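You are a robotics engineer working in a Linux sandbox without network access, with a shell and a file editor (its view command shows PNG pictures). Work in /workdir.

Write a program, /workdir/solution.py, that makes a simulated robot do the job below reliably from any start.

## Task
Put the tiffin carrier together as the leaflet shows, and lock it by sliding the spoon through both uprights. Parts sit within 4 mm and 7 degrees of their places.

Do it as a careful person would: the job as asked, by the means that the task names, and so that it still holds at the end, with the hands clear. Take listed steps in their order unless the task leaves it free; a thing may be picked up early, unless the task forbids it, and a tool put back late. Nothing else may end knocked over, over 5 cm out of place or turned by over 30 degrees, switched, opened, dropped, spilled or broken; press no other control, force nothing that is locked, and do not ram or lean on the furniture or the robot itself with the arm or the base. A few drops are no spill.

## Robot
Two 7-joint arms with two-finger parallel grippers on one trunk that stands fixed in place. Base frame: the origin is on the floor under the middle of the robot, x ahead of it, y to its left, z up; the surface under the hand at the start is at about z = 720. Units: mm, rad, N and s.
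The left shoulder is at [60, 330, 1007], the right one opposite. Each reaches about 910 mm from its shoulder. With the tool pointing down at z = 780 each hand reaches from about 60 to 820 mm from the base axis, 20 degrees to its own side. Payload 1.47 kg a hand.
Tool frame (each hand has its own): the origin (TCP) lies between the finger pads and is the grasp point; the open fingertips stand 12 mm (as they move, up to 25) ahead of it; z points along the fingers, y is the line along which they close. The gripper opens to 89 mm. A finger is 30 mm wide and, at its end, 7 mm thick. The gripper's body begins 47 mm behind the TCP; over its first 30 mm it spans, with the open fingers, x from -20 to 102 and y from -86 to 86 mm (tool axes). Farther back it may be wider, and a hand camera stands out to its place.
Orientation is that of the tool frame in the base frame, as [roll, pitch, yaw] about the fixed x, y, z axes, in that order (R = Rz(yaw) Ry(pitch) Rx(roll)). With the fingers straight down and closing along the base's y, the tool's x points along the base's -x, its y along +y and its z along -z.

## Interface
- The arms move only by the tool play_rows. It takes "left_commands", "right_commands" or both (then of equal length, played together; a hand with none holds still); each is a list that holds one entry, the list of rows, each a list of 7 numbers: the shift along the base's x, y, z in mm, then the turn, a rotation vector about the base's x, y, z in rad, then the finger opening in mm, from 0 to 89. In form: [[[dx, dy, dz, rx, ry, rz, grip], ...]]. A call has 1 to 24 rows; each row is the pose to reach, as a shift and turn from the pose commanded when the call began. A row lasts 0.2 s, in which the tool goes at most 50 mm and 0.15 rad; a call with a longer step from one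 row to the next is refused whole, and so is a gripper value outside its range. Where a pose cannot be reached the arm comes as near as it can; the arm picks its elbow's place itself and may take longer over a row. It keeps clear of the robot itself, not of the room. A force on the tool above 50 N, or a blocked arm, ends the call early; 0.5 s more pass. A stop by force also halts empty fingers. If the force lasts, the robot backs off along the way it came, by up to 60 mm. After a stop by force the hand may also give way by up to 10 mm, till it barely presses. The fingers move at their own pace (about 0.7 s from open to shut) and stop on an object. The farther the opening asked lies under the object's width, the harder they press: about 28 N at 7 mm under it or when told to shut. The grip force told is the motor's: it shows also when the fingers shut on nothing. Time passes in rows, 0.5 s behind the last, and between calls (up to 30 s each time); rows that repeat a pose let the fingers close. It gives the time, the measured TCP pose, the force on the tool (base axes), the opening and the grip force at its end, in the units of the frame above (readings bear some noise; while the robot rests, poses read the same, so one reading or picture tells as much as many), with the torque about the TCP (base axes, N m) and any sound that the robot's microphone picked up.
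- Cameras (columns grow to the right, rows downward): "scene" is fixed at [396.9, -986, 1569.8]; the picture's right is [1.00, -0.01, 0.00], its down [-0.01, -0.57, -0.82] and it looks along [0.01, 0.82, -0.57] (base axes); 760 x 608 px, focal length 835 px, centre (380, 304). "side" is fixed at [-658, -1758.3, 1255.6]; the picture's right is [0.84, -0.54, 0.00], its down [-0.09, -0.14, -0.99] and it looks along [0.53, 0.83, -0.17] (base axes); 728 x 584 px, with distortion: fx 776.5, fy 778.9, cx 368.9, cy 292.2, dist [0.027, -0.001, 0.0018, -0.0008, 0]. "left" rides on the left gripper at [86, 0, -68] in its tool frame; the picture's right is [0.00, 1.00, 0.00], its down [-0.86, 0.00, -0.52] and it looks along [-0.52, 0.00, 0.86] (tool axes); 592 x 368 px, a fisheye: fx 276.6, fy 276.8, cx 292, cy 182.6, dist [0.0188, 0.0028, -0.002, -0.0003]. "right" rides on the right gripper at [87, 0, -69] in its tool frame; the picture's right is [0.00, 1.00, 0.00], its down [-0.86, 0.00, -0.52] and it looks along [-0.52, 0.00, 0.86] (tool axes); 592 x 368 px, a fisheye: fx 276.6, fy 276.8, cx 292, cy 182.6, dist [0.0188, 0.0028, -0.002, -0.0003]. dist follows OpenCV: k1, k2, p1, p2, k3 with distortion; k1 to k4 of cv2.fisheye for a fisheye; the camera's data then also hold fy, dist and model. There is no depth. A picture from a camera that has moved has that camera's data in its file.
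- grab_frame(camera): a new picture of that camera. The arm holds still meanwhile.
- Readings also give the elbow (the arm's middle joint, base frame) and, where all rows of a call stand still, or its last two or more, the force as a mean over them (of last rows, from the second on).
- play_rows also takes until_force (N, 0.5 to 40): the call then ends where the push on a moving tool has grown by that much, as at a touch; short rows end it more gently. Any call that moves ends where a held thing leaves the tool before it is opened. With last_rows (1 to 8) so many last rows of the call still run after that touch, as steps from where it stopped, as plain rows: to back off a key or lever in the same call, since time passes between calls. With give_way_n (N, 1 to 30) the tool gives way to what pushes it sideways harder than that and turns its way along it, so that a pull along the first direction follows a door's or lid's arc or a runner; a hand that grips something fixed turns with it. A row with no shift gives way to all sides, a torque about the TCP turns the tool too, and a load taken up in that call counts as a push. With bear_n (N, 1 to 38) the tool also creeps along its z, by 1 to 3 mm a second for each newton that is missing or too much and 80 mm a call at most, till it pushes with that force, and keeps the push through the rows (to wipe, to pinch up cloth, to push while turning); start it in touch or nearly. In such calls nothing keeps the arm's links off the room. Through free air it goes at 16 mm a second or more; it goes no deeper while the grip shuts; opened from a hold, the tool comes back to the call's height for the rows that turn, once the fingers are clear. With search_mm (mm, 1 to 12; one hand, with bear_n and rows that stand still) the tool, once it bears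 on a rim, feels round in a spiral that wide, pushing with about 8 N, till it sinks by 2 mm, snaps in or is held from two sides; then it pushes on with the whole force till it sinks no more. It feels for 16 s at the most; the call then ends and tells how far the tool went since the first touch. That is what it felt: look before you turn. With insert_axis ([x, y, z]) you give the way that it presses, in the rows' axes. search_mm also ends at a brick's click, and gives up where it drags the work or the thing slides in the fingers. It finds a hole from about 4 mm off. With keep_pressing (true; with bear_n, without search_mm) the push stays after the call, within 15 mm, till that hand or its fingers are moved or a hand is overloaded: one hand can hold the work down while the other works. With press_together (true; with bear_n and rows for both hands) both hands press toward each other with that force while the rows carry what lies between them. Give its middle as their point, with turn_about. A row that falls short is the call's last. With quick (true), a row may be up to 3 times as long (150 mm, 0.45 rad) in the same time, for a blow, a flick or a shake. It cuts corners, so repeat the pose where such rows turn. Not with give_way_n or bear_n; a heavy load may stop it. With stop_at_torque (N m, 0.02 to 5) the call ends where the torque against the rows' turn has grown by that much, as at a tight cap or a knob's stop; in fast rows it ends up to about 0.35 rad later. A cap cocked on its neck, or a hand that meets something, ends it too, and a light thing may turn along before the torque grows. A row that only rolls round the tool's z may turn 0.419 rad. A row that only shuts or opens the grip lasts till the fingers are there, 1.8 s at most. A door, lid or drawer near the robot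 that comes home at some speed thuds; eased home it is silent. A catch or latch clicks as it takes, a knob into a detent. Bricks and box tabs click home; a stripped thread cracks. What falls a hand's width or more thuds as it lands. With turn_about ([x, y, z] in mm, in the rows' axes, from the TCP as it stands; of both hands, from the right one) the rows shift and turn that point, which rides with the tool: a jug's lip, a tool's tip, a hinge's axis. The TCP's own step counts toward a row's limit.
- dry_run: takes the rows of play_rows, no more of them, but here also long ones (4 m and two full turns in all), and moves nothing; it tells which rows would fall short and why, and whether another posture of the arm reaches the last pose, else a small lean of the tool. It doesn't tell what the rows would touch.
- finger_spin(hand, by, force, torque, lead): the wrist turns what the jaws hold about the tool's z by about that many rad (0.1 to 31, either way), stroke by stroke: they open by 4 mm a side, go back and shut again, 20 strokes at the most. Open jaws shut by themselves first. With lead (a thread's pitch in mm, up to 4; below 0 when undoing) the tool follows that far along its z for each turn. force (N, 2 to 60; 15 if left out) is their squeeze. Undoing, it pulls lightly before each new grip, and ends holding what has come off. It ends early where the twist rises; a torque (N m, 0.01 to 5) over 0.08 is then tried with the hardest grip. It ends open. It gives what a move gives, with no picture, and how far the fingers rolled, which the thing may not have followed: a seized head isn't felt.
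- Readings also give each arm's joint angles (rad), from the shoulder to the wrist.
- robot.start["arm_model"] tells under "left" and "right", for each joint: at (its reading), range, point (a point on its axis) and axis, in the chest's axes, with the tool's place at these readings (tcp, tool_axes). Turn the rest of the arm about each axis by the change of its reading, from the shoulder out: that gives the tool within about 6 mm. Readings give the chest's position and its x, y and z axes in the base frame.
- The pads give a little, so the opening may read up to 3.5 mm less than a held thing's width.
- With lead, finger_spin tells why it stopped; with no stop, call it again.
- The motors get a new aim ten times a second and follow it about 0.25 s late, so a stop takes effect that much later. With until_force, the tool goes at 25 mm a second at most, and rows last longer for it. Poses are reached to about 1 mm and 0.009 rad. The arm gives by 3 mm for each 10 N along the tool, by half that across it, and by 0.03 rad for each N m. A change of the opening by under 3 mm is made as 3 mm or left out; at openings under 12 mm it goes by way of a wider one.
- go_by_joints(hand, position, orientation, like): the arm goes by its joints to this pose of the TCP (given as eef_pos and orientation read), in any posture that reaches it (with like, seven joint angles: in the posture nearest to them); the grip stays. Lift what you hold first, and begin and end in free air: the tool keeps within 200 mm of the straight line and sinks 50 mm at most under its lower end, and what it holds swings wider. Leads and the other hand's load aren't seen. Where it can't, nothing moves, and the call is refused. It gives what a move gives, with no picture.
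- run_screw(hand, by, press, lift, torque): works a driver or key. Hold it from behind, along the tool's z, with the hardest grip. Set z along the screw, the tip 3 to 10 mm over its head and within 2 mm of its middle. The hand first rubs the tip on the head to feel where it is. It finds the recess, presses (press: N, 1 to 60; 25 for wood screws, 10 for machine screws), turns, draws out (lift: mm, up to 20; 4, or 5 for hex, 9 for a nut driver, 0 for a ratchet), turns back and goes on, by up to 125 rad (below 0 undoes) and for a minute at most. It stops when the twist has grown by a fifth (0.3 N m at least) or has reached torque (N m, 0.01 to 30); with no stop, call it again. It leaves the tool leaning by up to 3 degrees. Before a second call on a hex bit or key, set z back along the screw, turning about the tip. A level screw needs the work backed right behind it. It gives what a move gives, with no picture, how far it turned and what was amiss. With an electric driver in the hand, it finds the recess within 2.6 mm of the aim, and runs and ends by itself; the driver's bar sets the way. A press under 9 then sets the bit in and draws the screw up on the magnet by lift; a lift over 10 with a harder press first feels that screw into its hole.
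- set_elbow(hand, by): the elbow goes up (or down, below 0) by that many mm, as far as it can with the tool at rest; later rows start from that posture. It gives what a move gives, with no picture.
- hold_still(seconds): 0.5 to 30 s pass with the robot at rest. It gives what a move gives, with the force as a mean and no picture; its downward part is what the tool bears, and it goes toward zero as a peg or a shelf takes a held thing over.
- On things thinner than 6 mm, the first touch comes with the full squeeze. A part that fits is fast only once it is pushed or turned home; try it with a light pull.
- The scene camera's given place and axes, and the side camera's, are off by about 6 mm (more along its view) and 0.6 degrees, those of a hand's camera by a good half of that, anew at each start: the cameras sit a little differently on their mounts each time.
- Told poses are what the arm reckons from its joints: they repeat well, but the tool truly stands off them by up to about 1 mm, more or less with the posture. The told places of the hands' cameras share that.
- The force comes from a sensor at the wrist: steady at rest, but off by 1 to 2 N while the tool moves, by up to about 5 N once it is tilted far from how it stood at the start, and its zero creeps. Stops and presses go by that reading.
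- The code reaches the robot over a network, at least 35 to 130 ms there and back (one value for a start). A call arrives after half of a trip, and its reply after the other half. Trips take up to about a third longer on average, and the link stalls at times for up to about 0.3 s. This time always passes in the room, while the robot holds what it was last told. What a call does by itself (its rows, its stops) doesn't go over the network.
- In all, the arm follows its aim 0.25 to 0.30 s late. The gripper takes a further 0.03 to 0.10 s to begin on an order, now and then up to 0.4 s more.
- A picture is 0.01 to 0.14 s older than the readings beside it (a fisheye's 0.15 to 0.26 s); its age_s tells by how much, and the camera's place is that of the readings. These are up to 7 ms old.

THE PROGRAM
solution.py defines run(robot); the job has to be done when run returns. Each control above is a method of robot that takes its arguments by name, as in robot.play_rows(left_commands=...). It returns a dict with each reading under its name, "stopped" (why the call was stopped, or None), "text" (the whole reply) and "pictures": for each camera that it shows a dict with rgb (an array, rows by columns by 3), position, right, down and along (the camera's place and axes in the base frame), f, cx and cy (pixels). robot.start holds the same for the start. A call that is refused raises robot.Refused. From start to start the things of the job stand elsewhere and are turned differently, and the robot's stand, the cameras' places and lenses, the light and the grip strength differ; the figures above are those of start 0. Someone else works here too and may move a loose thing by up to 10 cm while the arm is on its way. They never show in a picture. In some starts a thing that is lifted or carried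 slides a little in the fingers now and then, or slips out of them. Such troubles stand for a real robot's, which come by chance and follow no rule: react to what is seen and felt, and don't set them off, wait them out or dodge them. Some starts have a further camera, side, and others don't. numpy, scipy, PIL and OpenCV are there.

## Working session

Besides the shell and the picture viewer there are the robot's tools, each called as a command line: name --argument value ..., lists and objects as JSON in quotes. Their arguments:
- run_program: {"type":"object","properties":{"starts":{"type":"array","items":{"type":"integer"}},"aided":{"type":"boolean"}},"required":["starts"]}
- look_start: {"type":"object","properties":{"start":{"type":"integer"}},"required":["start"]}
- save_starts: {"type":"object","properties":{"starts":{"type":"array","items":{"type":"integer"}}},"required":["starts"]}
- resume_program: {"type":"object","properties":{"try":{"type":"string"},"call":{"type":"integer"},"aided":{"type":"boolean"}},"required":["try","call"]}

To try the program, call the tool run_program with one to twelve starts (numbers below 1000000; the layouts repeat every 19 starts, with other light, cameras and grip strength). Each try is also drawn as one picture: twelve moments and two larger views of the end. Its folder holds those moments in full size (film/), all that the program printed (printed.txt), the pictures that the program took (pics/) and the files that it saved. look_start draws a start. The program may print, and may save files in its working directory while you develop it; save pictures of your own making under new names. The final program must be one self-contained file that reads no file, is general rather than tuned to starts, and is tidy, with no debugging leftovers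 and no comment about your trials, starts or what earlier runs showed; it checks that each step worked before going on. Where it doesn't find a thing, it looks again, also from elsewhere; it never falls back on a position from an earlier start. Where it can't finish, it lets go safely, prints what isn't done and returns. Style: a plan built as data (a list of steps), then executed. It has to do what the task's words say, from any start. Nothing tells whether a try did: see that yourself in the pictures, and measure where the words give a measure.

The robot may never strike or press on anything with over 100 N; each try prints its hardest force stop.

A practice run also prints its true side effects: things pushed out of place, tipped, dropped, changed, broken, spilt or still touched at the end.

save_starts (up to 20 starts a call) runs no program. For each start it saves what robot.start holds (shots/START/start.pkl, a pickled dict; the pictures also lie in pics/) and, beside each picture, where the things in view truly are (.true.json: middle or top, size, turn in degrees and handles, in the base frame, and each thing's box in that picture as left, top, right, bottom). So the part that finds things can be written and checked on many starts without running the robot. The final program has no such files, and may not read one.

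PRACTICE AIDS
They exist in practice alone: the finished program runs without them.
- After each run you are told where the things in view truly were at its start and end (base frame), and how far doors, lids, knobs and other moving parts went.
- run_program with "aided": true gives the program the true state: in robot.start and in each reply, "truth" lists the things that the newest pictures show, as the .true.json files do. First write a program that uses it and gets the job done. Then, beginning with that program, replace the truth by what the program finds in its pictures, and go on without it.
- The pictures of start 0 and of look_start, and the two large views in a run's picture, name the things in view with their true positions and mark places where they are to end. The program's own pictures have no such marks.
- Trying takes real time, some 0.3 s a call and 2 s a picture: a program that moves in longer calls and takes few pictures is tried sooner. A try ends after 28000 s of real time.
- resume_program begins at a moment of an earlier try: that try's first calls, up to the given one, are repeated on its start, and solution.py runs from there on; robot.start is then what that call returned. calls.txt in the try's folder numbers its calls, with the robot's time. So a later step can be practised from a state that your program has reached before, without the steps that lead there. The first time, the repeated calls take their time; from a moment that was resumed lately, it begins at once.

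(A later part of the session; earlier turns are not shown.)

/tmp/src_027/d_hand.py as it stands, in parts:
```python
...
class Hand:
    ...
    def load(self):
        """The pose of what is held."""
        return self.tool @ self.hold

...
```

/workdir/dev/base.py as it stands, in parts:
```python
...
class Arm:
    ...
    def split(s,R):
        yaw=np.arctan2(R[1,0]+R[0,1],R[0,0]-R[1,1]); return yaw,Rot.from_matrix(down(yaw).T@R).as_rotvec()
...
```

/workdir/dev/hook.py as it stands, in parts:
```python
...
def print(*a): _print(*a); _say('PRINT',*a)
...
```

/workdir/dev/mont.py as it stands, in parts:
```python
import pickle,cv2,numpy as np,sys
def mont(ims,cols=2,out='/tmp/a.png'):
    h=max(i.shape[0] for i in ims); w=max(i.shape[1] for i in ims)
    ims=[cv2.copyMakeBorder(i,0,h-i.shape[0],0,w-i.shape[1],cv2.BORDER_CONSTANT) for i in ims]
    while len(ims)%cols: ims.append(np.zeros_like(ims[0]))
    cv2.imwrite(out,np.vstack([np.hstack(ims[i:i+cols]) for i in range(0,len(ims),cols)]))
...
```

run_program --starts '[164,165,166,167,168,169,170,171,172,173,174,175]'

```text
start 164: the program ran to its end; ended at 1157 s after 525 calls; force stops 0; side effects: none; picture: runs/027_start164/film.png
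truly, at the start (base frame, mm): tiffin frame middle [404.0, 98.0, 819.0], turned 109.0 degrees; deep tiffin tin middle [393.0, 277.0, 751.0], turned 165.0 degrees; medium tiffin tin middle [435.0, -281.0, 746.0], turned -42.0 degrees; shallow tiffin tin middle [440.0, 533.0, 741.0], turned 52.0 degrees; tiffin lid middle [369.0, -66.0, 733.0], turned 123.0 degrees; tiffin handle middle [630.0, 57.0, 756.0], turned 139.0 degrees; tiffin spoon middle [580.0, 251.0, 744.0], turned -90.0 degrees; leaflet middle [715.0, -272.0, 853.0], turned -84.0 degrees
truly, at the end (base frame, mm): tiffin frame middle [404.0, 98.0, 819.0], turned 109.0 degrees; deep tiffin tin middle [405.0, 99.0, 755.0], turned 108.0 degrees; medium tiffin tin middle [405.0, 98.0, 806.0], turned 109.0 degrees; shallow tiffin tin middle [404.0, 97.0, 847.0], turned -71.0 degrees; tiffin lid middle [404.0, 97.0, 875.0], turned 80.0 degrees; tiffin handle middle [405.0, 98.0, 907.0], turned 109.0 degrees; tiffin spoon middle [399.0, 117.0, 894.0], turned 109.0 degrees
The deep tin is in place.
The medium tin is in place.
The shallow tin is in place.
The lid is in place.
The handle is in place.
Setback: the spoon has left the fingers.
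Setback: the spoon is not between the fingers.
Setback: the spoon has left the fingers.
Setback: the spoon has left the fingers.
Setback: the right arm was stopped (stopped in row 5 (left hand): the held thing left the tool; the commanded pose is now the measured one).
Setback: the spoon has left the fingers.
The spoon is in place.

start 165: the program ran to its end; ended at 624 s after 285 calls; force stops 0; side effects: none; picture: runs/027_start165/film.png
truly, at the start (base frame, mm): tiffin frame middle [492.0, 95.0, 819.0], turned 65.0 degrees; deep tiffin tin middle [393.0, 281.0, 751.0], turned -3.0 degrees; medium tiffin tin middle [330.0, -250.0, 746.0], turned -80.0 degrees; shallow tiffin tin middle [554.0, 495.0, 741.0], turned -67.0 degrees; tiffin lid middle [349.0, -88.0, 733.0], turned 112.0 degrees; tiffin handle middle [551.0, -69.0, 756.0], turned -116.0 degrees; tiffin spoon middle [580.0, 301.0, 744.0], turned -90.0 degrees; leaflet middle [806.0, -129.0, 853.0], turned -98.0 degrees
truly, at the end (base frame, mm): tiffin frame middle [492.0, 95.0, 819.0], turned 65.0 degrees; deep tiffin tin middle [492.0, 95.0, 755.0], turned -115.0 degrees; medium tiffin tin middle [491.0, 96.0, 806.0], turned 65.0 degrees; shallow tiffin tin middle [492.0, 95.0, 847.0], turned -114.0 degrees; tiffin lid middle [493.0, 95.0, 875.0], turned -30.0 degrees; tiffin handle middle [492.0, 94.0, 907.0], turned -115.0 degrees; tiffin spoon middle [499.0, 111.0, 894.0], turned 65.0 degrees
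The deep tin is in place.
The medium tin is in place.
The shallow tin is in place.
The lid is in place.
The handle is in place.
The spoon is in place.

start 166: the program ran to its end; ended at 949 s after 449 calls; force stops 0; side effects: none; picture: runs/027_start166/film.png
truly, at the start (base frame, mm): tiffin frame middle [372.0, 110.0, 819.0], turned 30.0 degrees; deep tiffin tin middle [324.0, 428.0, 751.0], turned -85.0 degrees; medium tiffin tin middle [481.0, -301.0, 746.0], turned 44.0 degrees; shallow tiffin tin middle [607.0, 425.0, 741.0], turned 179.0 degrees; tiffin lid middle [402.0, -74.0, 733.0], turned -61.0 degrees; tiffin handle middle [570.0, 75.0, 756.0], turned -11.0 degrees; tiffin spoon middle [580.0, 251.0, 744.0], turned -90.0 degrees; leaflet middle [805.0, -141.0, 853.0], turned -94.0 degrees
truly, at the end (base frame, mm): tiffin frame middle [372.0, 110.0, 819.0], turned 30.0 degrees; deep tiffin tin middle [372.0, 110.0, 755.0], turned -150.0 degrees; medium tiffin tin middle [372.0, 110.0, 806.0], turned 30.0 degrees; shallow tiffin tin middle [372.0, 109.0, 847.0], turned 30.0 degrees; tiffin lid middle [372.0, 110.0, 875.0], turned -90.0 degrees; tiffin handle middle [372.0, 110.0, 907.0], turned 30.0 degrees; tiffin spoon middle [356.0, 101.0, 894.0], turned -149.0 degrees
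The deep tin is in place.
The medium tin is in place.
The shallow tin is in place.
Setback: the lid has left the fingers.
The lid is in place.
Setback: the handle has left the fingers.
Setback: the left arm has fallen short.
Setback: the handle has left the fingers.
The handle is in place.
The spoon is in place.

start 167: the program ran to its end; ended at 650 s after 296 calls; force stops 0; side effects: none; picture: runs/027_start167/film.png
truly, at the start (base frame, mm): tiffin frame middle [304.0, 20.0, 819.0], turned 55.0 degrees; deep tiffin tin middle [310.0, 226.0, 751.0], turned -17.0 degrees; medium tiffin tin middle [536.0, -300.0, 746.0], turned 96.0 degrees; shallow tiffin tin middle [568.0, 404.0, 741.0], turned -49.0 degrees; tiffin lid middle [357.0, -195.0, 733.0], turned 8.0 degrees; tiffin handle middle [477.0, -42.0, 756.0], turned -99.0 degrees; tiffin spoon middle [530.0, 201.0, 744.0], turned -90.0 degrees; leaflet middle [741.0, -165.0, 853.0], turned -83.0 degrees
truly, at the end (base frame, mm): tiffin frame middle [304.0, 20.0, 819.0], turned 55.0 degrees; deep tiffin tin middle [305.0, 21.0, 755.0], turned -125.0 degrees; medium tiffin tin middle [305.0, 20.0, 806.0], turned 55.0 degrees; shallow tiffin tin middle [305.0, 20.0, 847.0], turned -125.0 degrees; tiffin lid middle [305.0, 20.0, 875.0], turned -115.0 degrees; tiffin handle middle [304.0, 20.0, 908.0], turned -125.0 degrees; tiffin spoon middle [315.0, 34.0, 894.0], turned 54.0 degrees
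The deep tin is in place.
The medium tin is in place.
The shallow tin is in place.
The lid is in place.
Setback: the handle is not between the fingers.
The handle is in place.
The spoon is in place.

start 168: the program ran to its end; ended at 677 s after 305 calls; force stops 0; side effects: none; picture: runs/027_start168/film.png
truly, at the start (base frame, mm): tiffin frame middle [415.0, 8.0, 819.0], turned -47.0 degrees; deep tiffin tin middle [404.0, 190.0, 751.0], turned -106.0 degrees; medium tiffin tin middle [358.0, -387.0, 746.0], turned 174.0 degrees; shallow tiffin tin middle [386.0, 443.0, 741.0], turned 73.0 degrees; tiffin lid middle [349.0, -157.0, 733.0], turned 29.0 degrees; tiffin handle middle [504.0, -159.0, 756.0], turned 0.0 degrees; tiffin spoon middle [530.0, 201.0, 744.0], turned -90.0 degrees; leaflet middle [708.0, -286.0, 853.0], turned -85.0 degrees
truly, at the end (base frame, mm): tiffin frame middle [415.0, 8.0, 819.0], turned -47.0 degrees; deep tiffin tin middle [416.0, 9.0, 755.0], turned -46.0 degrees; medium tiffin tin middle [415.0, 9.0, 806.0], turned -46.0 degrees; shallow tiffin tin middle [415.0, 7.0, 847.0], turned -46.0 degrees; tiffin lid middle [414.0, 7.0, 875.0], turned -77.0 degrees; tiffin handle middle [414.0, 8.0, 907.0], turned -47.0 degrees; tiffin spoon middle [427.0, -4.0, 894.0], turned -47.0 degrees
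The deep tin is in place.
Setback: the medium tin has left the fingers.
The medium tin is in place.
The shallow tin is in place.
The lid is in place.
The handle is in place.
The spoon is in place.

start 169: the program ran to its end; ended at 582 s after 271 calls; force stops 0; side effects: none; picture: runs/027_start169/film.png
truly, at the start (base frame, mm): tiffin frame middle [352.0, 105.0, 819.0], turned 40.0 degrees; deep tiffin tin middle [312.0, 280.0, 751.0], turned -37.0 degrees; medium tiffin tin middle [302.0, -190.0, 746.0], turned 168.0 degrees; shallow tiffin tin middle [482.0, 478.0, 741.0], turned -177.0 degrees; tiffin lid middle [356.0, -47.0, 733.0], turned -93.0 degrees; tiffin handle middle [496.0, 68.0, 756.0], turned -66.0 degrees; tiffin spoon middle [530.0, 301.0, 744.0], turned -90.0 degrees; leaflet middle [706.0, -199.0, 853.0], turned -88.0 degrees
truly, at the end (base frame, mm): tiffin frame middle [352.0, 105.0, 819.0], turned 40.0 degrees; deep tiffin tin middle [352.0, 106.0, 755.0], turned 40.0 degrees; medium tiffin tin middle [352.0, 105.0, 806.0], turned 40.0 degrees; shallow tiffin tin middle [352.0, 104.0, 847.0], turned 40.0 degrees; tiffin lid middle [353.0, 105.0, 875.0], turned 156.0 degrees; tiffin handle middle [353.0, 106.0, 907.0], turned 40.0 degrees; tiffin spoon middle [339.0, 92.0, 894.0], turned -140.0 degrees
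The deep tin is in place.
The medium tin is in place.
The shallow tin is in place.
The lid is in place.
The handle is in place.
The spoon is in place.

start 170: the program ran to its end; ended at 669 s after 296 calls; force stops 0; side effects: none; picture: runs/027_start170/film.png
truly, at the start (base frame, mm): tiffin frame middle [486.0, 43.0, 819.0], turned -8.0 degrees; deep tiffin tin middle [451.0, 249.0, 751.0], turned 116.0 degrees; medium tiffin tin middle [460.0, -373.0, 746.0], turned -7.0 degrees; shallow tiffin tin middle [502.0, 448.0, 741.0], turned -44.0 degrees; tiffin lid middle [338.0, -128.0, 733.0], turned -128.0 degrees; tiffin handle middle [488.0, -146.0, 756.0], turned -129.0 degrees; tiffin spoon middle [580.0, 251.0, 744.0], turned -90.0 degrees
truly, at the end (base frame, mm): tiffin frame middle [486.0, 43.0, 819.0], turned -9.0 degrees; deep tiffin tin middle [487.0, 44.0, 755.0], turned -8.0 degrees; medium tiffin tin middle [487.0, 43.0, 806.0], turned -9.0 degrees; shallow tiffin tin middle [487.0, 43.0, 847.0], turned 171.0 degrees; tiffin lid middle [488.0, 42.0, 875.0], turned 71.0 degrees; tiffin handle middle [487.0, 43.0, 907.0], turned -8.0 degrees; tiffin spoon middle [468.0, 45.0, 894.0], turned 171.0 degrees
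The deep tin is in place.
The medium tin is in place.
The shallow tin is in place.
The lid is in place.
Setback: the handle is not between the fingers.
The handle is in place.
The spoon is in place.

start 171: the program ran to its end; ended at 799 s after 373 calls; force stops 0; side effects: none; picture: runs/027_start171/film.png
truly, at the start (base frame, mm): tiffin frame middle [448.0, 164.0, 819.0], turned 71.0 degrees; deep tiffin tin middle [358.0, 401.0, 751.0], turned 11.0 degrees; medium tiffin tin middle [348.0, -194.0, 746.0], turned -172.0 degrees; shallow tiffin tin middle [450.0, 563.0, 741.0], turned -113.0 degrees; tiffin lid middle [405.0, -9.0, 733.0], turned -60.0 degrees; tiffin handle middle [607.0, -4.0, 756.0], turned 141.0 degrees; tiffin spoon middle [580.0, 351.0, 744.0], turned -90.0 degrees; leaflet middle [800.0, -87.0, 853.0], turned -87.0 degrees
truly, at the end (base frame, mm): tiffin frame middle [448.0, 164.0, 819.0], turned 71.0 degrees; deep tiffin tin middle [449.0, 164.0, 755.0], turned 71.0 degrees; medium tiffin tin middle [447.0, 164.0, 806.0], turned 72.0 degrees; shallow tiffin tin middle [449.0, 165.0, 847.0], turned -109.0 degrees; tiffin lid middle [448.0, 165.0, 875.0], turned -137.0 degrees; tiffin handle middle [448.0, 164.0, 907.0], turned -108.0 degrees; tiffin spoon middle [454.0, 180.0, 894.0], turned 72.0 degrees
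Setback: the deep tin has moved.
The deep tin is in place.
The medium tin is in place.
The shallow tin is in place.
The lid is in place.
The handle is in place.
The spoon is in place.

start 172: the program ran to its end; ended at 3722 s after 1310 calls; force stops 0; side effects: none; picture: runs/027_start172/film.png
truly, at the start (base frame, mm): tiffin frame middle [501.0, 103.0, 819.0], turned 149.0 degrees; deep tiffin tin middle [478.0, 272.0, 751.0], turned 75.0 degrees; medium tiffin tin middle [521.0, -256.0, 746.0], turned 128.0 degrees; shallow tiffin tin middle [479.0, 504.0, 741.0], turned 176.0 degrees; tiffin lid middle [421.0, -49.0, 733.0], turned 89.0 degrees; tiffin handle middle [574.0, -63.0, 756.0], turned -156.0 degrees; tiffin spoon middle [630.0, 251.0, 744.0], turned -90.0 degrees
truly, at the end (base frame, mm): tiffin frame middle [499.0, 105.0, 819.0], turned 151.0 degrees; deep tiffin tin middle [499.0, 105.0, 755.0], turned -29.0 degrees; medium tiffin tin middle [499.0, 103.0, 806.0], turned 151.0 degrees; shallow tiffin tin middle [500.0, 107.0, 850.0], turned 151.0 degrees; tiffin lid middle [497.0, 100.0, 877.0], turned 88.0 degrees; tiffin handle middle [491.0, 92.0, 908.0], turned -40.0 degrees; tiffin spoon middle [630.0, 252.0, 744.0], turned -90.0 degrees
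The deep tin is in place.
The medium tin is in place.
The shallow tin is in place.
The lid is in place.
Setback: the handle has left the fingers.
Setback: the handle is not between the fingers.
Setback: the handle cannot be made out in the fingers.
The handle is in place.
Setback: the spoon has turned over in the fingers.
Setback: the spoon is not where it was.
Setback: the spoon is not where it was.
Setback: the left arm has fallen short.
Setback: the carrier is not where it was.
Setback: the spoon has turned over in the fingers.
Setback: the spoon has left the fingers.
Setback: the spoon has left the fingers.
Setback: the spoon has left the fingers.
Setback: the spoon has left the fingers.
Setback: the spoon has left the fingers.
Setback: the spoon has left the fingers.
Setback: the spoon has left the fingers.
Stopping: the spoon would not go home. Not done: spoon.

start 173: the program ran to its end; ended at 649 s after 301 calls; force stops 0; side effects: none; picture: runs/027_start173/film.png
truly, at the start (base frame, mm): tiffin frame middle [332.0, 53.0, 819.0], turned -74.0 degrees; deep tiffin tin middle [352.0, 224.0, 751.0], turned 155.0 degrees; medium tiffin tin middle [533.0, -339.0, 746.0], turned -29.0 degrees; shallow tiffin tin middle [354.0, 486.0, 741.0], turned -124.0 degrees; tiffin lid middle [317.0, -100.0, 733.0], turned -82.0 degrees; tiffin handle middle [470.0, 17.0, 756.0], turned 76.0 degrees; tiffin spoon middle [530.0, 201.0, 744.0], turned -90.0 degrees; leaflet middle [760.0, -140.0, 853.0], turned -93.0 degrees
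truly, at the end (base frame, mm): tiffin frame middle [332.0, 53.0, 819.0], turned -74.0 degrees; deep tiffin tin middle [332.0, 54.0, 755.0], turned 106.0 degrees; medium tiffin tin middle [332.0, 54.0, 806.0], turned 106.0 degrees; shallow tiffin tin middle [331.0, 53.0, 847.0], turned 106.0 degrees; tiffin lid middle [332.0, 52.0, 875.0], turned -36.0 degrees; tiffin handle middle [332.0, 53.0, 907.0], turned -74.0 degrees; tiffin spoon middle [336.0, 36.0, 894.0], turned -74.0 degrees
The deep tin is in place.
Setback: the medium tin has left the fingers.
The medium tin is in place.
The shallow tin is in place.
The lid is in place.
The handle is in place.
The spoon is in place.

start 174: the program ran to its end; ended at 598 s after 272 calls; force stops 0; side effects: none; picture: runs/027_start174/film.png
truly, at the start (base frame, mm): tiffin frame middle [338.0, 224.0, 819.0], turned -27.0 degrees; deep tiffin tin middle [344.0, 503.0, 751.0], turned -82.0 degrees; medium tiffin tin middle [481.0, -216.0, 746.0], turned -122.0 degrees; shallow tiffin tin middle [496.0, 627.0, 741.0], turned -179.0 degrees; tiffin lid middle [451.0, 50.0, 733.0], turned -109.0 degrees; tiffin handle middle [668.0, 272.0, 756.0], turned 36.0 degrees; tiffin spoon middle [530.0, 351.0, 744.0], turned -90.0 degrees; leaflet middle [731.0, -70.0, 853.0], turned -94.0 degrees
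truly, at the end (base frame, mm): tiffin frame middle [337.0, 225.0, 819.0], turned -28.0 degrees; deep tiffin tin middle [338.0, 226.0, 755.0], turned -28.0 degrees; medium tiffin tin middle [338.0, 226.0, 806.0], turned 151.0 degrees; shallow tiffin tin middle [339.0, 225.0, 847.0], turned 152.0 degrees; tiffin lid middle [338.0, 224.0, 875.0], turned -75.0 degrees; tiffin handle middle [338.0, 225.0, 907.0], turned -29.0 degrees; tiffin spoon middle [353.0, 217.0, 894.0], turned -28.0 degrees
The deep tin is in place.
The medium tin is in place.
The shallow tin is in place.
The lid is in place.
The handle is in place.
The spoon is in place.

start 175: the program ran to its end; ended at 596 s after 274 calls; force stops 0; side effects: none; picture: runs/027_start175/film.png
truly, at the start (base frame, mm): tiffin frame middle [397.0, 42.0, 819.0], turned 78.0 degrees; deep tiffin tin middle [316.0, 201.0, 751.0], turned -177.0 degrees; medium tiffin tin middle [425.0, -351.0, 746.0], turned -15.0 degrees; shallow tiffin tin middle [470.0, 402.0, 741.0], turned 101.0 degrees; tiffin lid middle [326.0, -173.0, 733.0], turned -81.0 degrees; tiffin handle middle [492.0, -133.0, 756.0], turned -42.0 degrees; tiffin spoon middle [530.0, 151.0, 744.0], turned -90.0 degrees; leaflet middle [735.0, -270.0, 853.0], turned -80.0 degrees
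truly, at the end (base frame, mm): tiffin frame middle [398.0, 42.0, 819.0], turned 78.0 degrees; deep tiffin tin middle [398.0, 42.0, 755.0], turned -101.0 degrees; medium tiffin tin middle [399.0, 42.0, 806.0], turned 78.0 degrees; shallow tiffin tin middle [399.0, 41.0, 847.0], turned -102.0 degrees; tiffin lid middle [397.0, 41.0, 875.0], turned -152.0 degrees; tiffin handle middle [398.0, 42.0, 907.0], turned 79.0 degrees; tiffin spoon middle [402.0, 60.0, 894.0], turned 79.0 degrees
The deep tin is in place.
The medium tin is in place.
The shallow tin is in place.
The lid is in place.
The handle is in place.
The spoon is in place.
```

View /workdir/runs/027_start172/film.png

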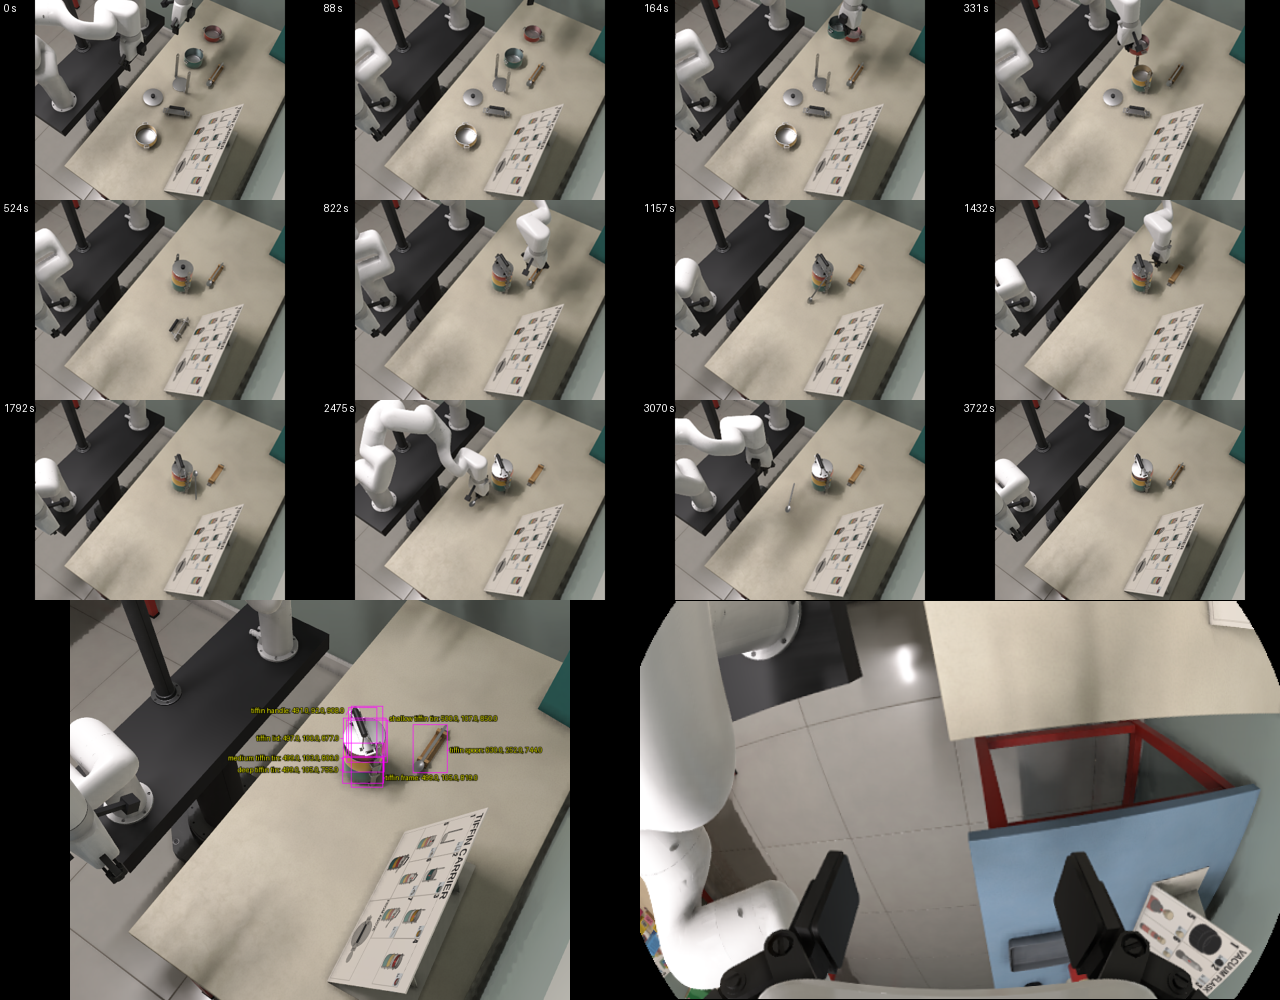

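```bash
cd /workdir; ls runs/027_start172 runs/027_start172/film; ls runs/027_start172/pics | wc -l; ls runs/027_start172/pics | head -8; sed -n 1,12p runs/027_start172/calls.txt | cut -c1-300; cat runs/027_start172/pics/$(ls runs/027_start172/pics | grep json | sed -n 20p)
```

```text
runs/027_start172:
calls.txt
film
film.png
pics
printed.txt
solution.py

runs/027_start172/film:
00_0s.png
01_88s.png
02_164s.png
03_331s.png
04_524s.png
05_822s.png
06_1157s.png
07_1432s.png
08_1792s.png
09_2475s.png
10_3070s.png
11_3722s.png
712
000_left.json
000_left.png
000_right.json
000_right.png
000_scene.json
000_scene.png
000_side.json
000_side.png
1 4.1 s play_rows
2 6.7 s play_rows
3 6.9 s grab_frame
4 11.9 s play_rows
5 15.6 s play_rows
6 15.7 s grab_frame
7 20.8 s play_rows
8 22.7 s play_rows
9 22.8 s grab_frame
10 26.7 s play_rows
11 29.8 s play_rows
12 29.9 s grab_frame
{"position": [716.1, 160.5, 1082.3], "right": [-0.515, -0.8572, -0.002], "down": [-0.7363, 0.4412, 0.5131], "along": [-0.4389, 0.2657, -0.8583], "f": 276.6, "cx": 292.0, "cy": 182.6, "fy": 276.8, "dist": [0.0188, 0.0028, -0.002, -0.0003], "model": "fisheye", "age_s": 0.181}
```

```bash
cd /workdir && cat > dev/sheet.py <<'EOF'
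# contact sheet of a clean run's pictures: sheet.py RUN t0 t1 [scale] [cols]
import sys,glob,json,cv2,numpy as np
d='/workdir/runs/'+sys.argv[1]; t0,t1=float(sys.argv[2]),float(sys.argv[3]); sc=float(sys.argv[4]) if len(sys.argv)>4 else .55; cols=int(sys.argv[5]) if len(sys.argv)>5 else 5
calls=[l.split() for l in open(d+'/calls.txt')]; grabs=[(int(c[0]),float(c[1])) for c in calls if c[3]=='grab_frame']
pics=[f for f in sorted(glob.glob(d+'/pics/*.png'),key=lambda f:int(f.split('/')[-1].split('_')[0])) if not f.split('/')[-1].startswith('000')]
print(len(grabs),len(pics))
ims=[]
for (n,t),f in zip(grabs,pics):
    if t0<=t<=t1:
        im=cv2.resize(cv2.imread(f),None,fx=sc,fy=sc,interpolation=cv2.INTER_AREA if sc<1 else cv2.INTER_CUBIC); j=json.load(open(f[:-4]+'.json'))
        cv2.putText(im,'%s c%d %.0fs'%(f.split('/')[-1][:-4],n,t),(3,13),0,.45,(0,255,255),1); cv2.putText(im,'%.0f %.0f %.0f'%tuple(j['position']),(3,27),0,.4,(0,255,255),1); ims.append(im)
while len(ims)%cols: ims.append(0*ims[0])
cv2.imwrite('/tmp/a.png',np.vstack([np.hstack(ims[i:i+cols]) for i in range(0,len(ims),cols)])); print(len(ims))
EOF
python dev/sheet.py 027_start172 790 1200 0.5 6; grep -v "play_rows$\|grab_frame$\|hold_still$\|dry_run$" runs/027_start172/calls.txt | head -40
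```

```text
352 352
42
498 1301.6 s go_by_joints
499 1302.7 s go_by_joints
500 1303.8 s go_by_joints
501 1304.8 s go_by_joints
502 1305.9 s go_by_joints
503 1307.0 s go_by_joints
504 1308.1 s go_by_joints
505 1309.3 s go_by_joints
506 1310.4 s go_by_joints
507 1311.5 s go_by_joints
508 1312.6 s go_by_joints
509 1313.6 s go_by_joints
510 1314.7 s go_by_joints
511 1315.8 s go_by_joints
```

View /tmp/a.png

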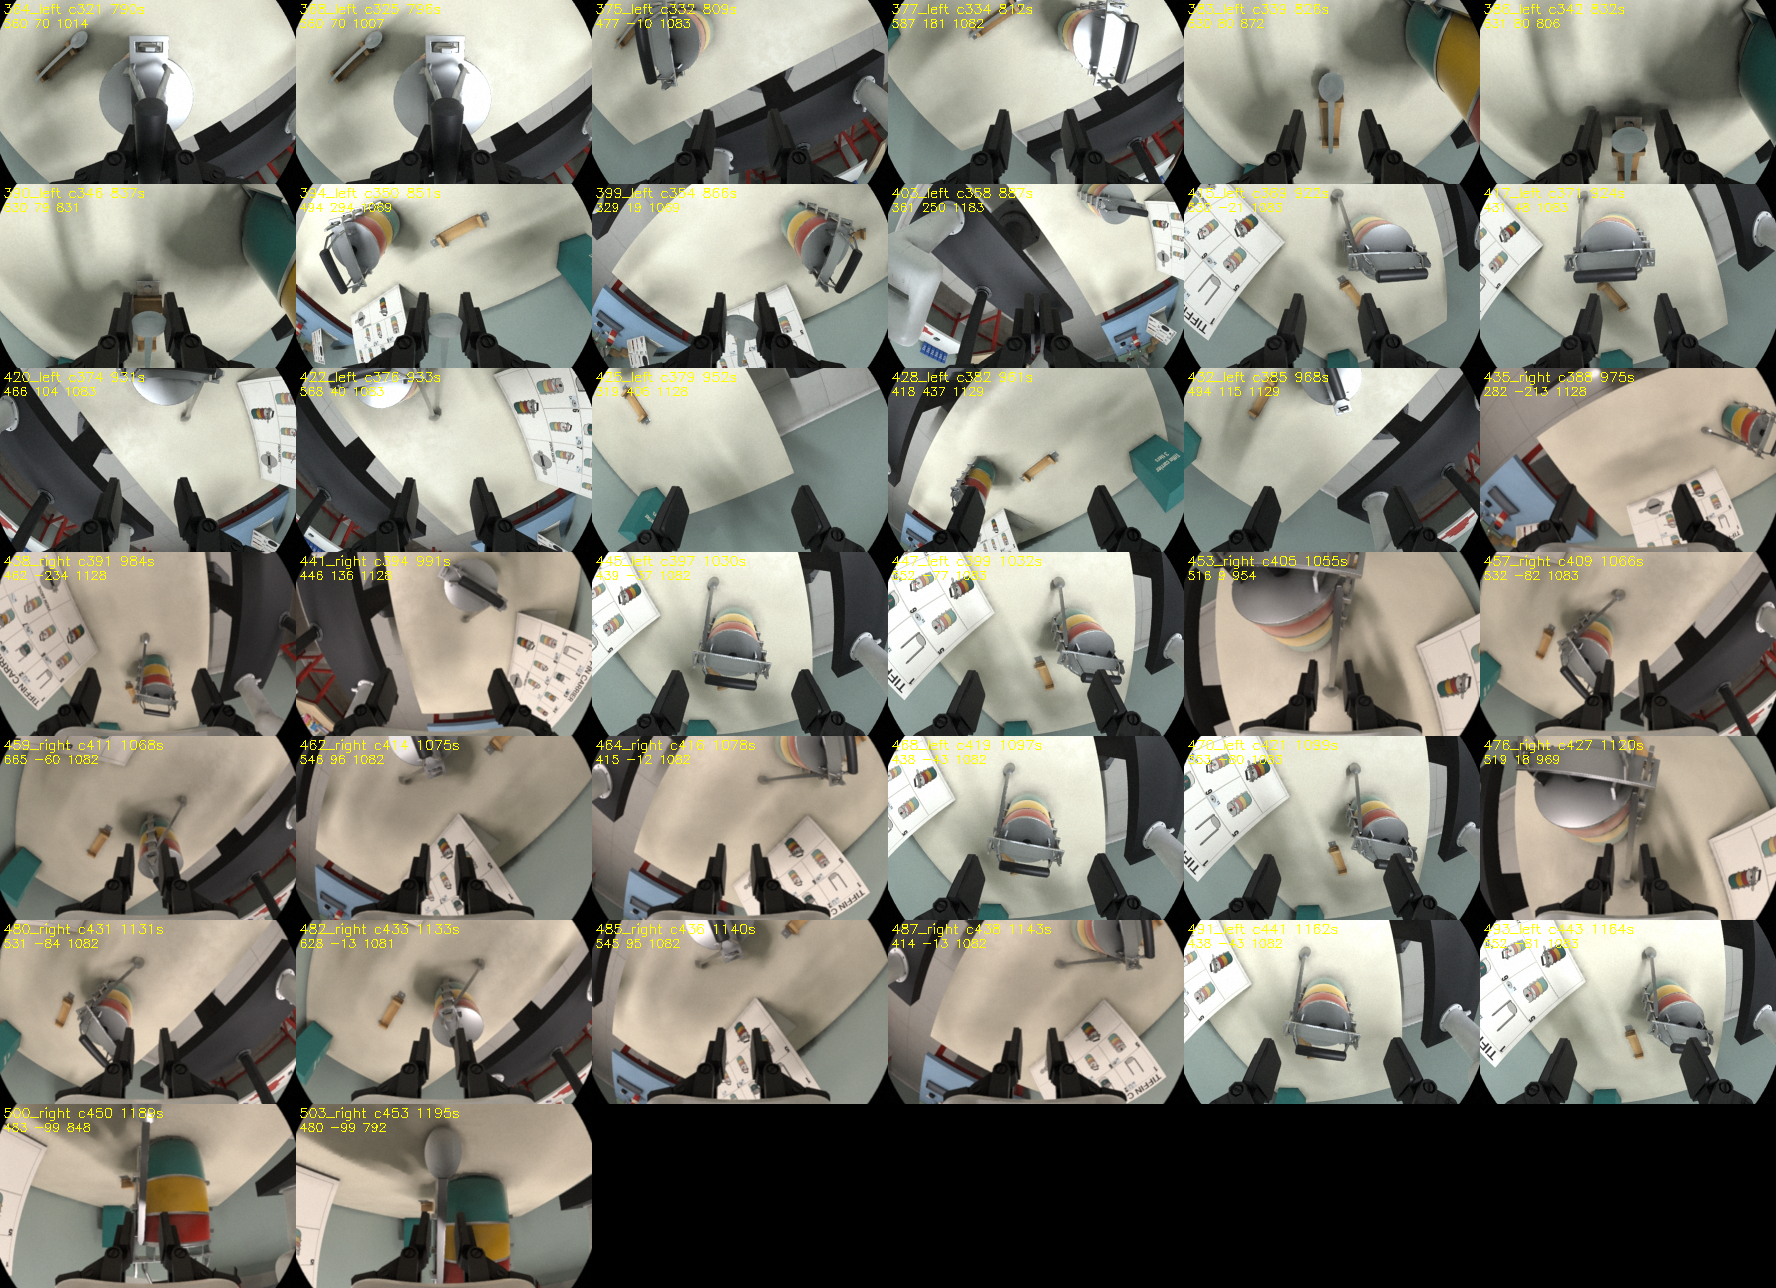

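```bash
cd /workdir && python dev/sheet.py 027_start172 1195 1720 0.5 6
```

```text
352 352
42
```

View /tmp/a.png

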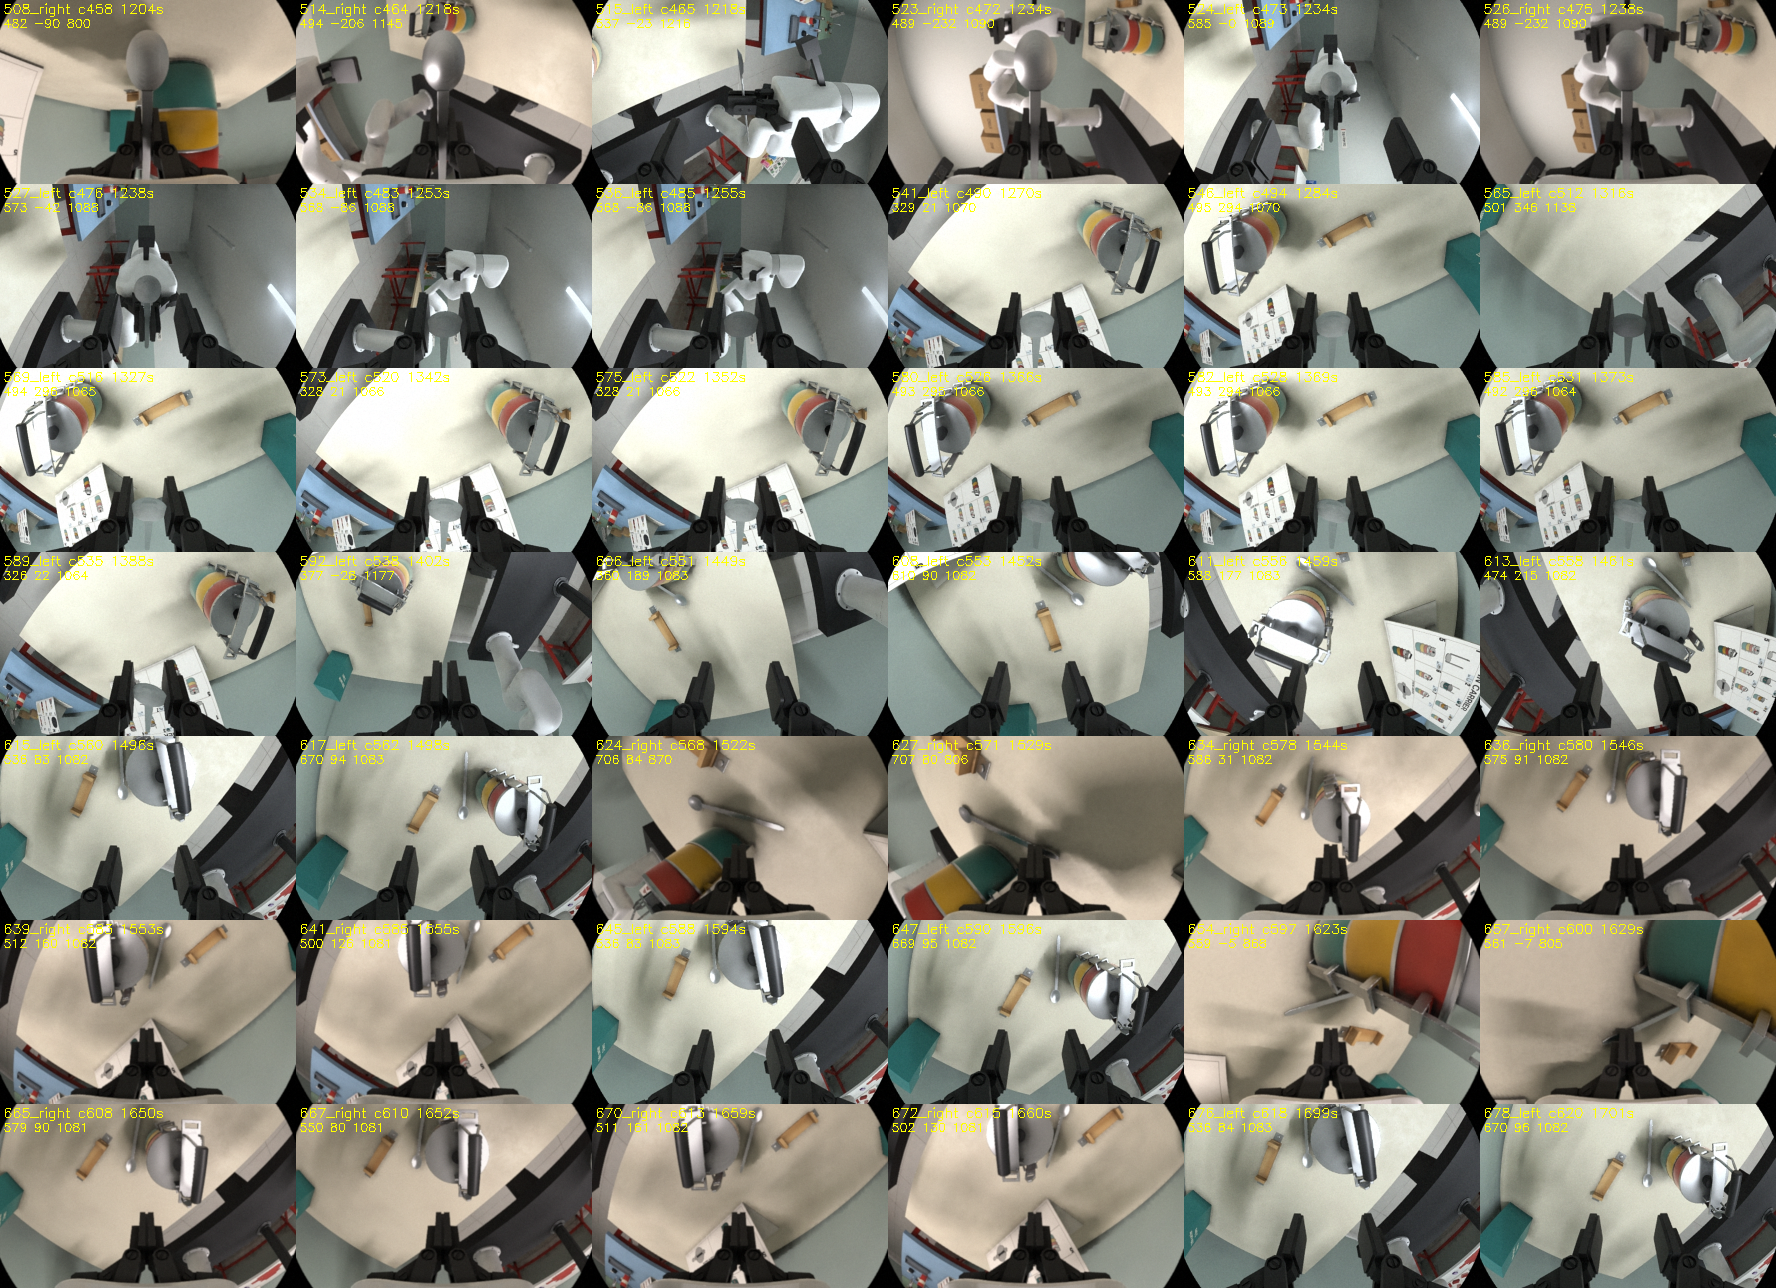

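```bash
cd /workdir && awk '($1>=344&&$1<=372)||($1>=483&&$1<=540)' runs/027_start172/calls.txt | tr '\n' ';'; python - <<'EOF'
import cv2,numpy as np,json,glob
d='/workdir/runs/027_start172/pics/'
ims=[]
for n in ('394_left','399_left','403_left','541_left','546_left','565_left','569_left','589_left','592_left'):
    j=json.load(open(d+n+'.json')); R=np.array([j['right'],j['down'],j['along']]).T
    M=np.array([[0,1,0],[-.857,0,-.515],[-.515,0,.857]]).T; Rt=R@M.T; p=np.array(j['position'])-Rt@np.array([86,0,-68])
    print(n,'tcp',p.round(),'x',Rt[:,0].round(2),'z',Rt[:,2].round(2))
    im=cv2.imread(d+n+'.png'); cv2.putText(im,n,(3,15),0,.5,(0,255,255),1); ims.append(im)
cv2.imwrite('/tmp/a.png',np.vstack([np.hstack(ims[i:i+3]) for i in (0,3,6)]))
EOF
```

```text
344 835.1 s play_rows;345 837.0 s play_rows;346 837.1 s grab_frame;347 840.6 s play_rows;348 846.3 s play_rows;349 851.0 s play_rows;350 851.1 s grab_frame;351 856.4 s play_rows;352 861.5 s play_rows;353 865.8 s play_rows;354 866.0 s grab_frame;355 879.6 s play_rows;356 884.7 s play_rows;357 886.9 s play_rows;358 887.1 s grab_frame;359 892.8 s play_rows;360 894.8 s play_rows;361 899.9 s play_rows;362 904.9 s play_rows;363 910.0 s play_rows;364 910.8 s play_rows;365 913.9 s play_rows;366 915.3 s play_rows;367 918.0 s play_rows;368 921.3 s play_rows;369 921.5 s grab_frame;370 923.5 s play_rows;371 923.7 s grab_frame;372 928.8 s play_rows;483 1253.2 s grab_frame;484 1254.9 s play_rows;485 1255.0 s grab_frame;486 1256.7 s play_rows;487 1262.5 s play_rows;488 1267.6 s play_rows;489 1269.6 s play_rows;490 1269.8 s grab_frame;491 1275.0 s play_rows;492 1280.1 s play_rows;493 1284.3 s play_rows;494 1284.5 s grab_frame;495 1296.3 s play_rows;496 1298.6 s play_rows;497 1300.2 s play_rows;498 1301.6 s go_by_joints;499 1302.7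 s go_by_joints;500 1303.8 s go_by_joints;501 1304.8 s go_by_joints;502 1305.9 s go_by_joints;503 1307.0 s go_by_joints;504 1308.1 s go_by_joints;505 1309.3 s go_by_joints;506 1310.4 s go_by_joints;507 1311.5 s go_by_joints;508 1312.6 s go_by_joints;509 1313.6 s go_by_joints;510 1314.7 s go_by_joints;511 1315.8 s go_by_joints;512 1315.9 s grab_frame;513 1317.6 s play_rows;514 1323.3 s play_rows;515 1327.0 s play_rows;516 1327.1 s grab_frame;517 1332.4 s play_rows;518 1337.5 s play_rows;519 1341.7 s play_rows;520 1341.9 s grab_frame;521 1351.5 s play_rows;522 1351.7 s grab_frame;523 1356.9 s play_rows;524 1362.0 s play_rows;525 1366.2 s play_rows;526 1366.4 s grab_frame;527 1369.0 s play_rows;528 1369.1 s grab_frame;529 1370.8 s play_rows;530 1373.0 s play_rows;531 1373.1 s grab_frame;532 1378.4 s play_rows;533 1383.5 s play_rows;534 1387.7 s play_rows;535 1387.9 s grab_frame;536 1400.0 s play_rows;537 1402.2 s play_rows;538 1402.3 s grab_frame;539 1407.9 s play_rows;540 1410.9 s play_rows;394_left tcp [ 575.  244. 1015.] x [-0.85  0.51 -0.15] z [ 0.12 -0.08 -0.99]
399_left tcp [ 410.  -30. 1014.] x [-0.85  0.51 -0.14] z [ 0.12 -0.07 -0.99]
403_left tcp [ 307.  171. 1129.] x [ 0.56  0.81 -0.15] z [-0.09 -0.13 -0.99]
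541_left tcp [ 411.  -29. 1015.] x [-0.85  0.51 -0.15] z [ 0.13 -0.08 -0.99]
546_left tcp [ 576.  245. 1015.] x [-0.85  0.51 -0.14] z [ 0.12 -0.07 -0.99]
565_left tcp [ 440.  408. 1071.] x [ 0.7  -0.71 -0.01] z [-0.01  0.   -1.  ]
569_left tcp [ 577.  245. 1015.] x [-0.84  0.51 -0.19] z [ 0.17 -0.1  -0.98]
589_left tcp [ 410.  -29. 1015.] x [-0.84  0.5  -0.21] z [ 0.18 -0.11 -0.98]
592_left tcp [ 361.   70. 1129.] x [ 0.16 -0.97 -0.21] z [-0.04  0.21 -0.98]
```

View /tmp/a.png

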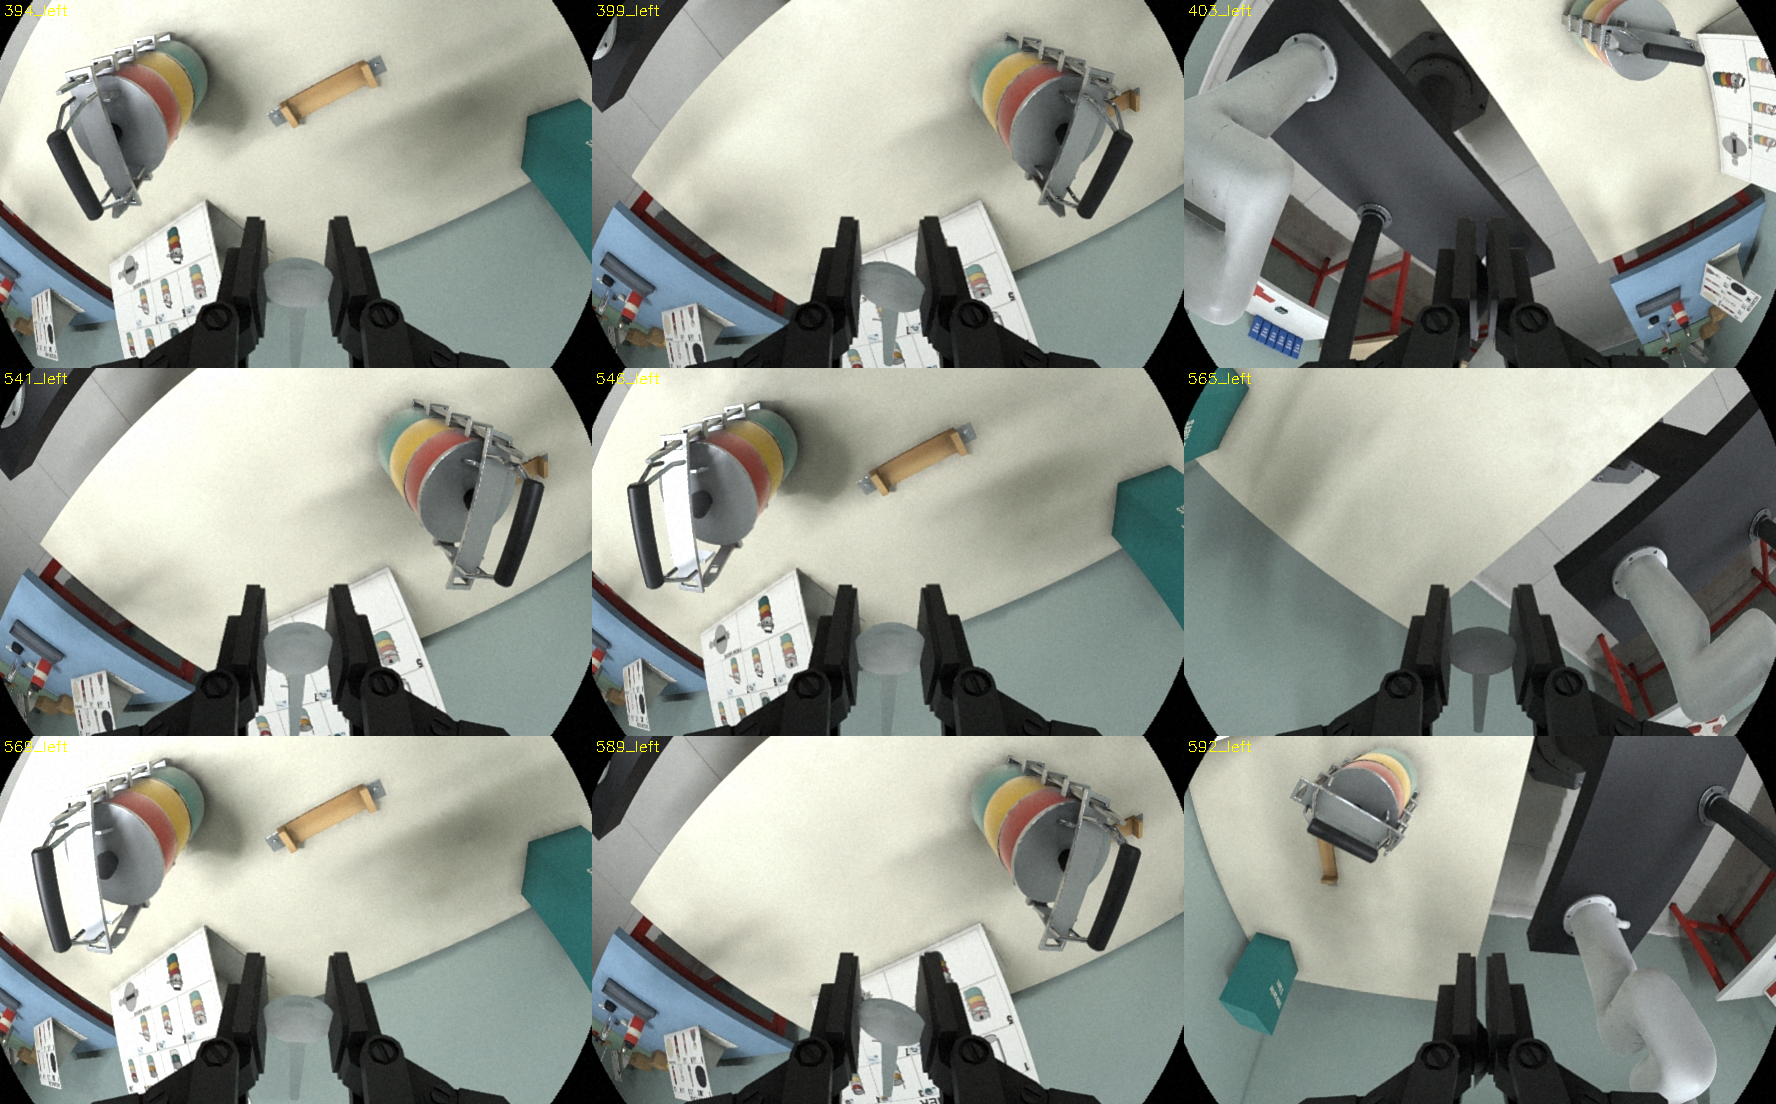

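```bash
cd /workdir && python dev/sheet.py 027_start172 1160 1235 1 3 && cp /tmp/a.png /tmp/b.png && python dev/sheet.py 027_start172 1720 2500 0.42 7
```

```text
352 352
9
352 352
63
```

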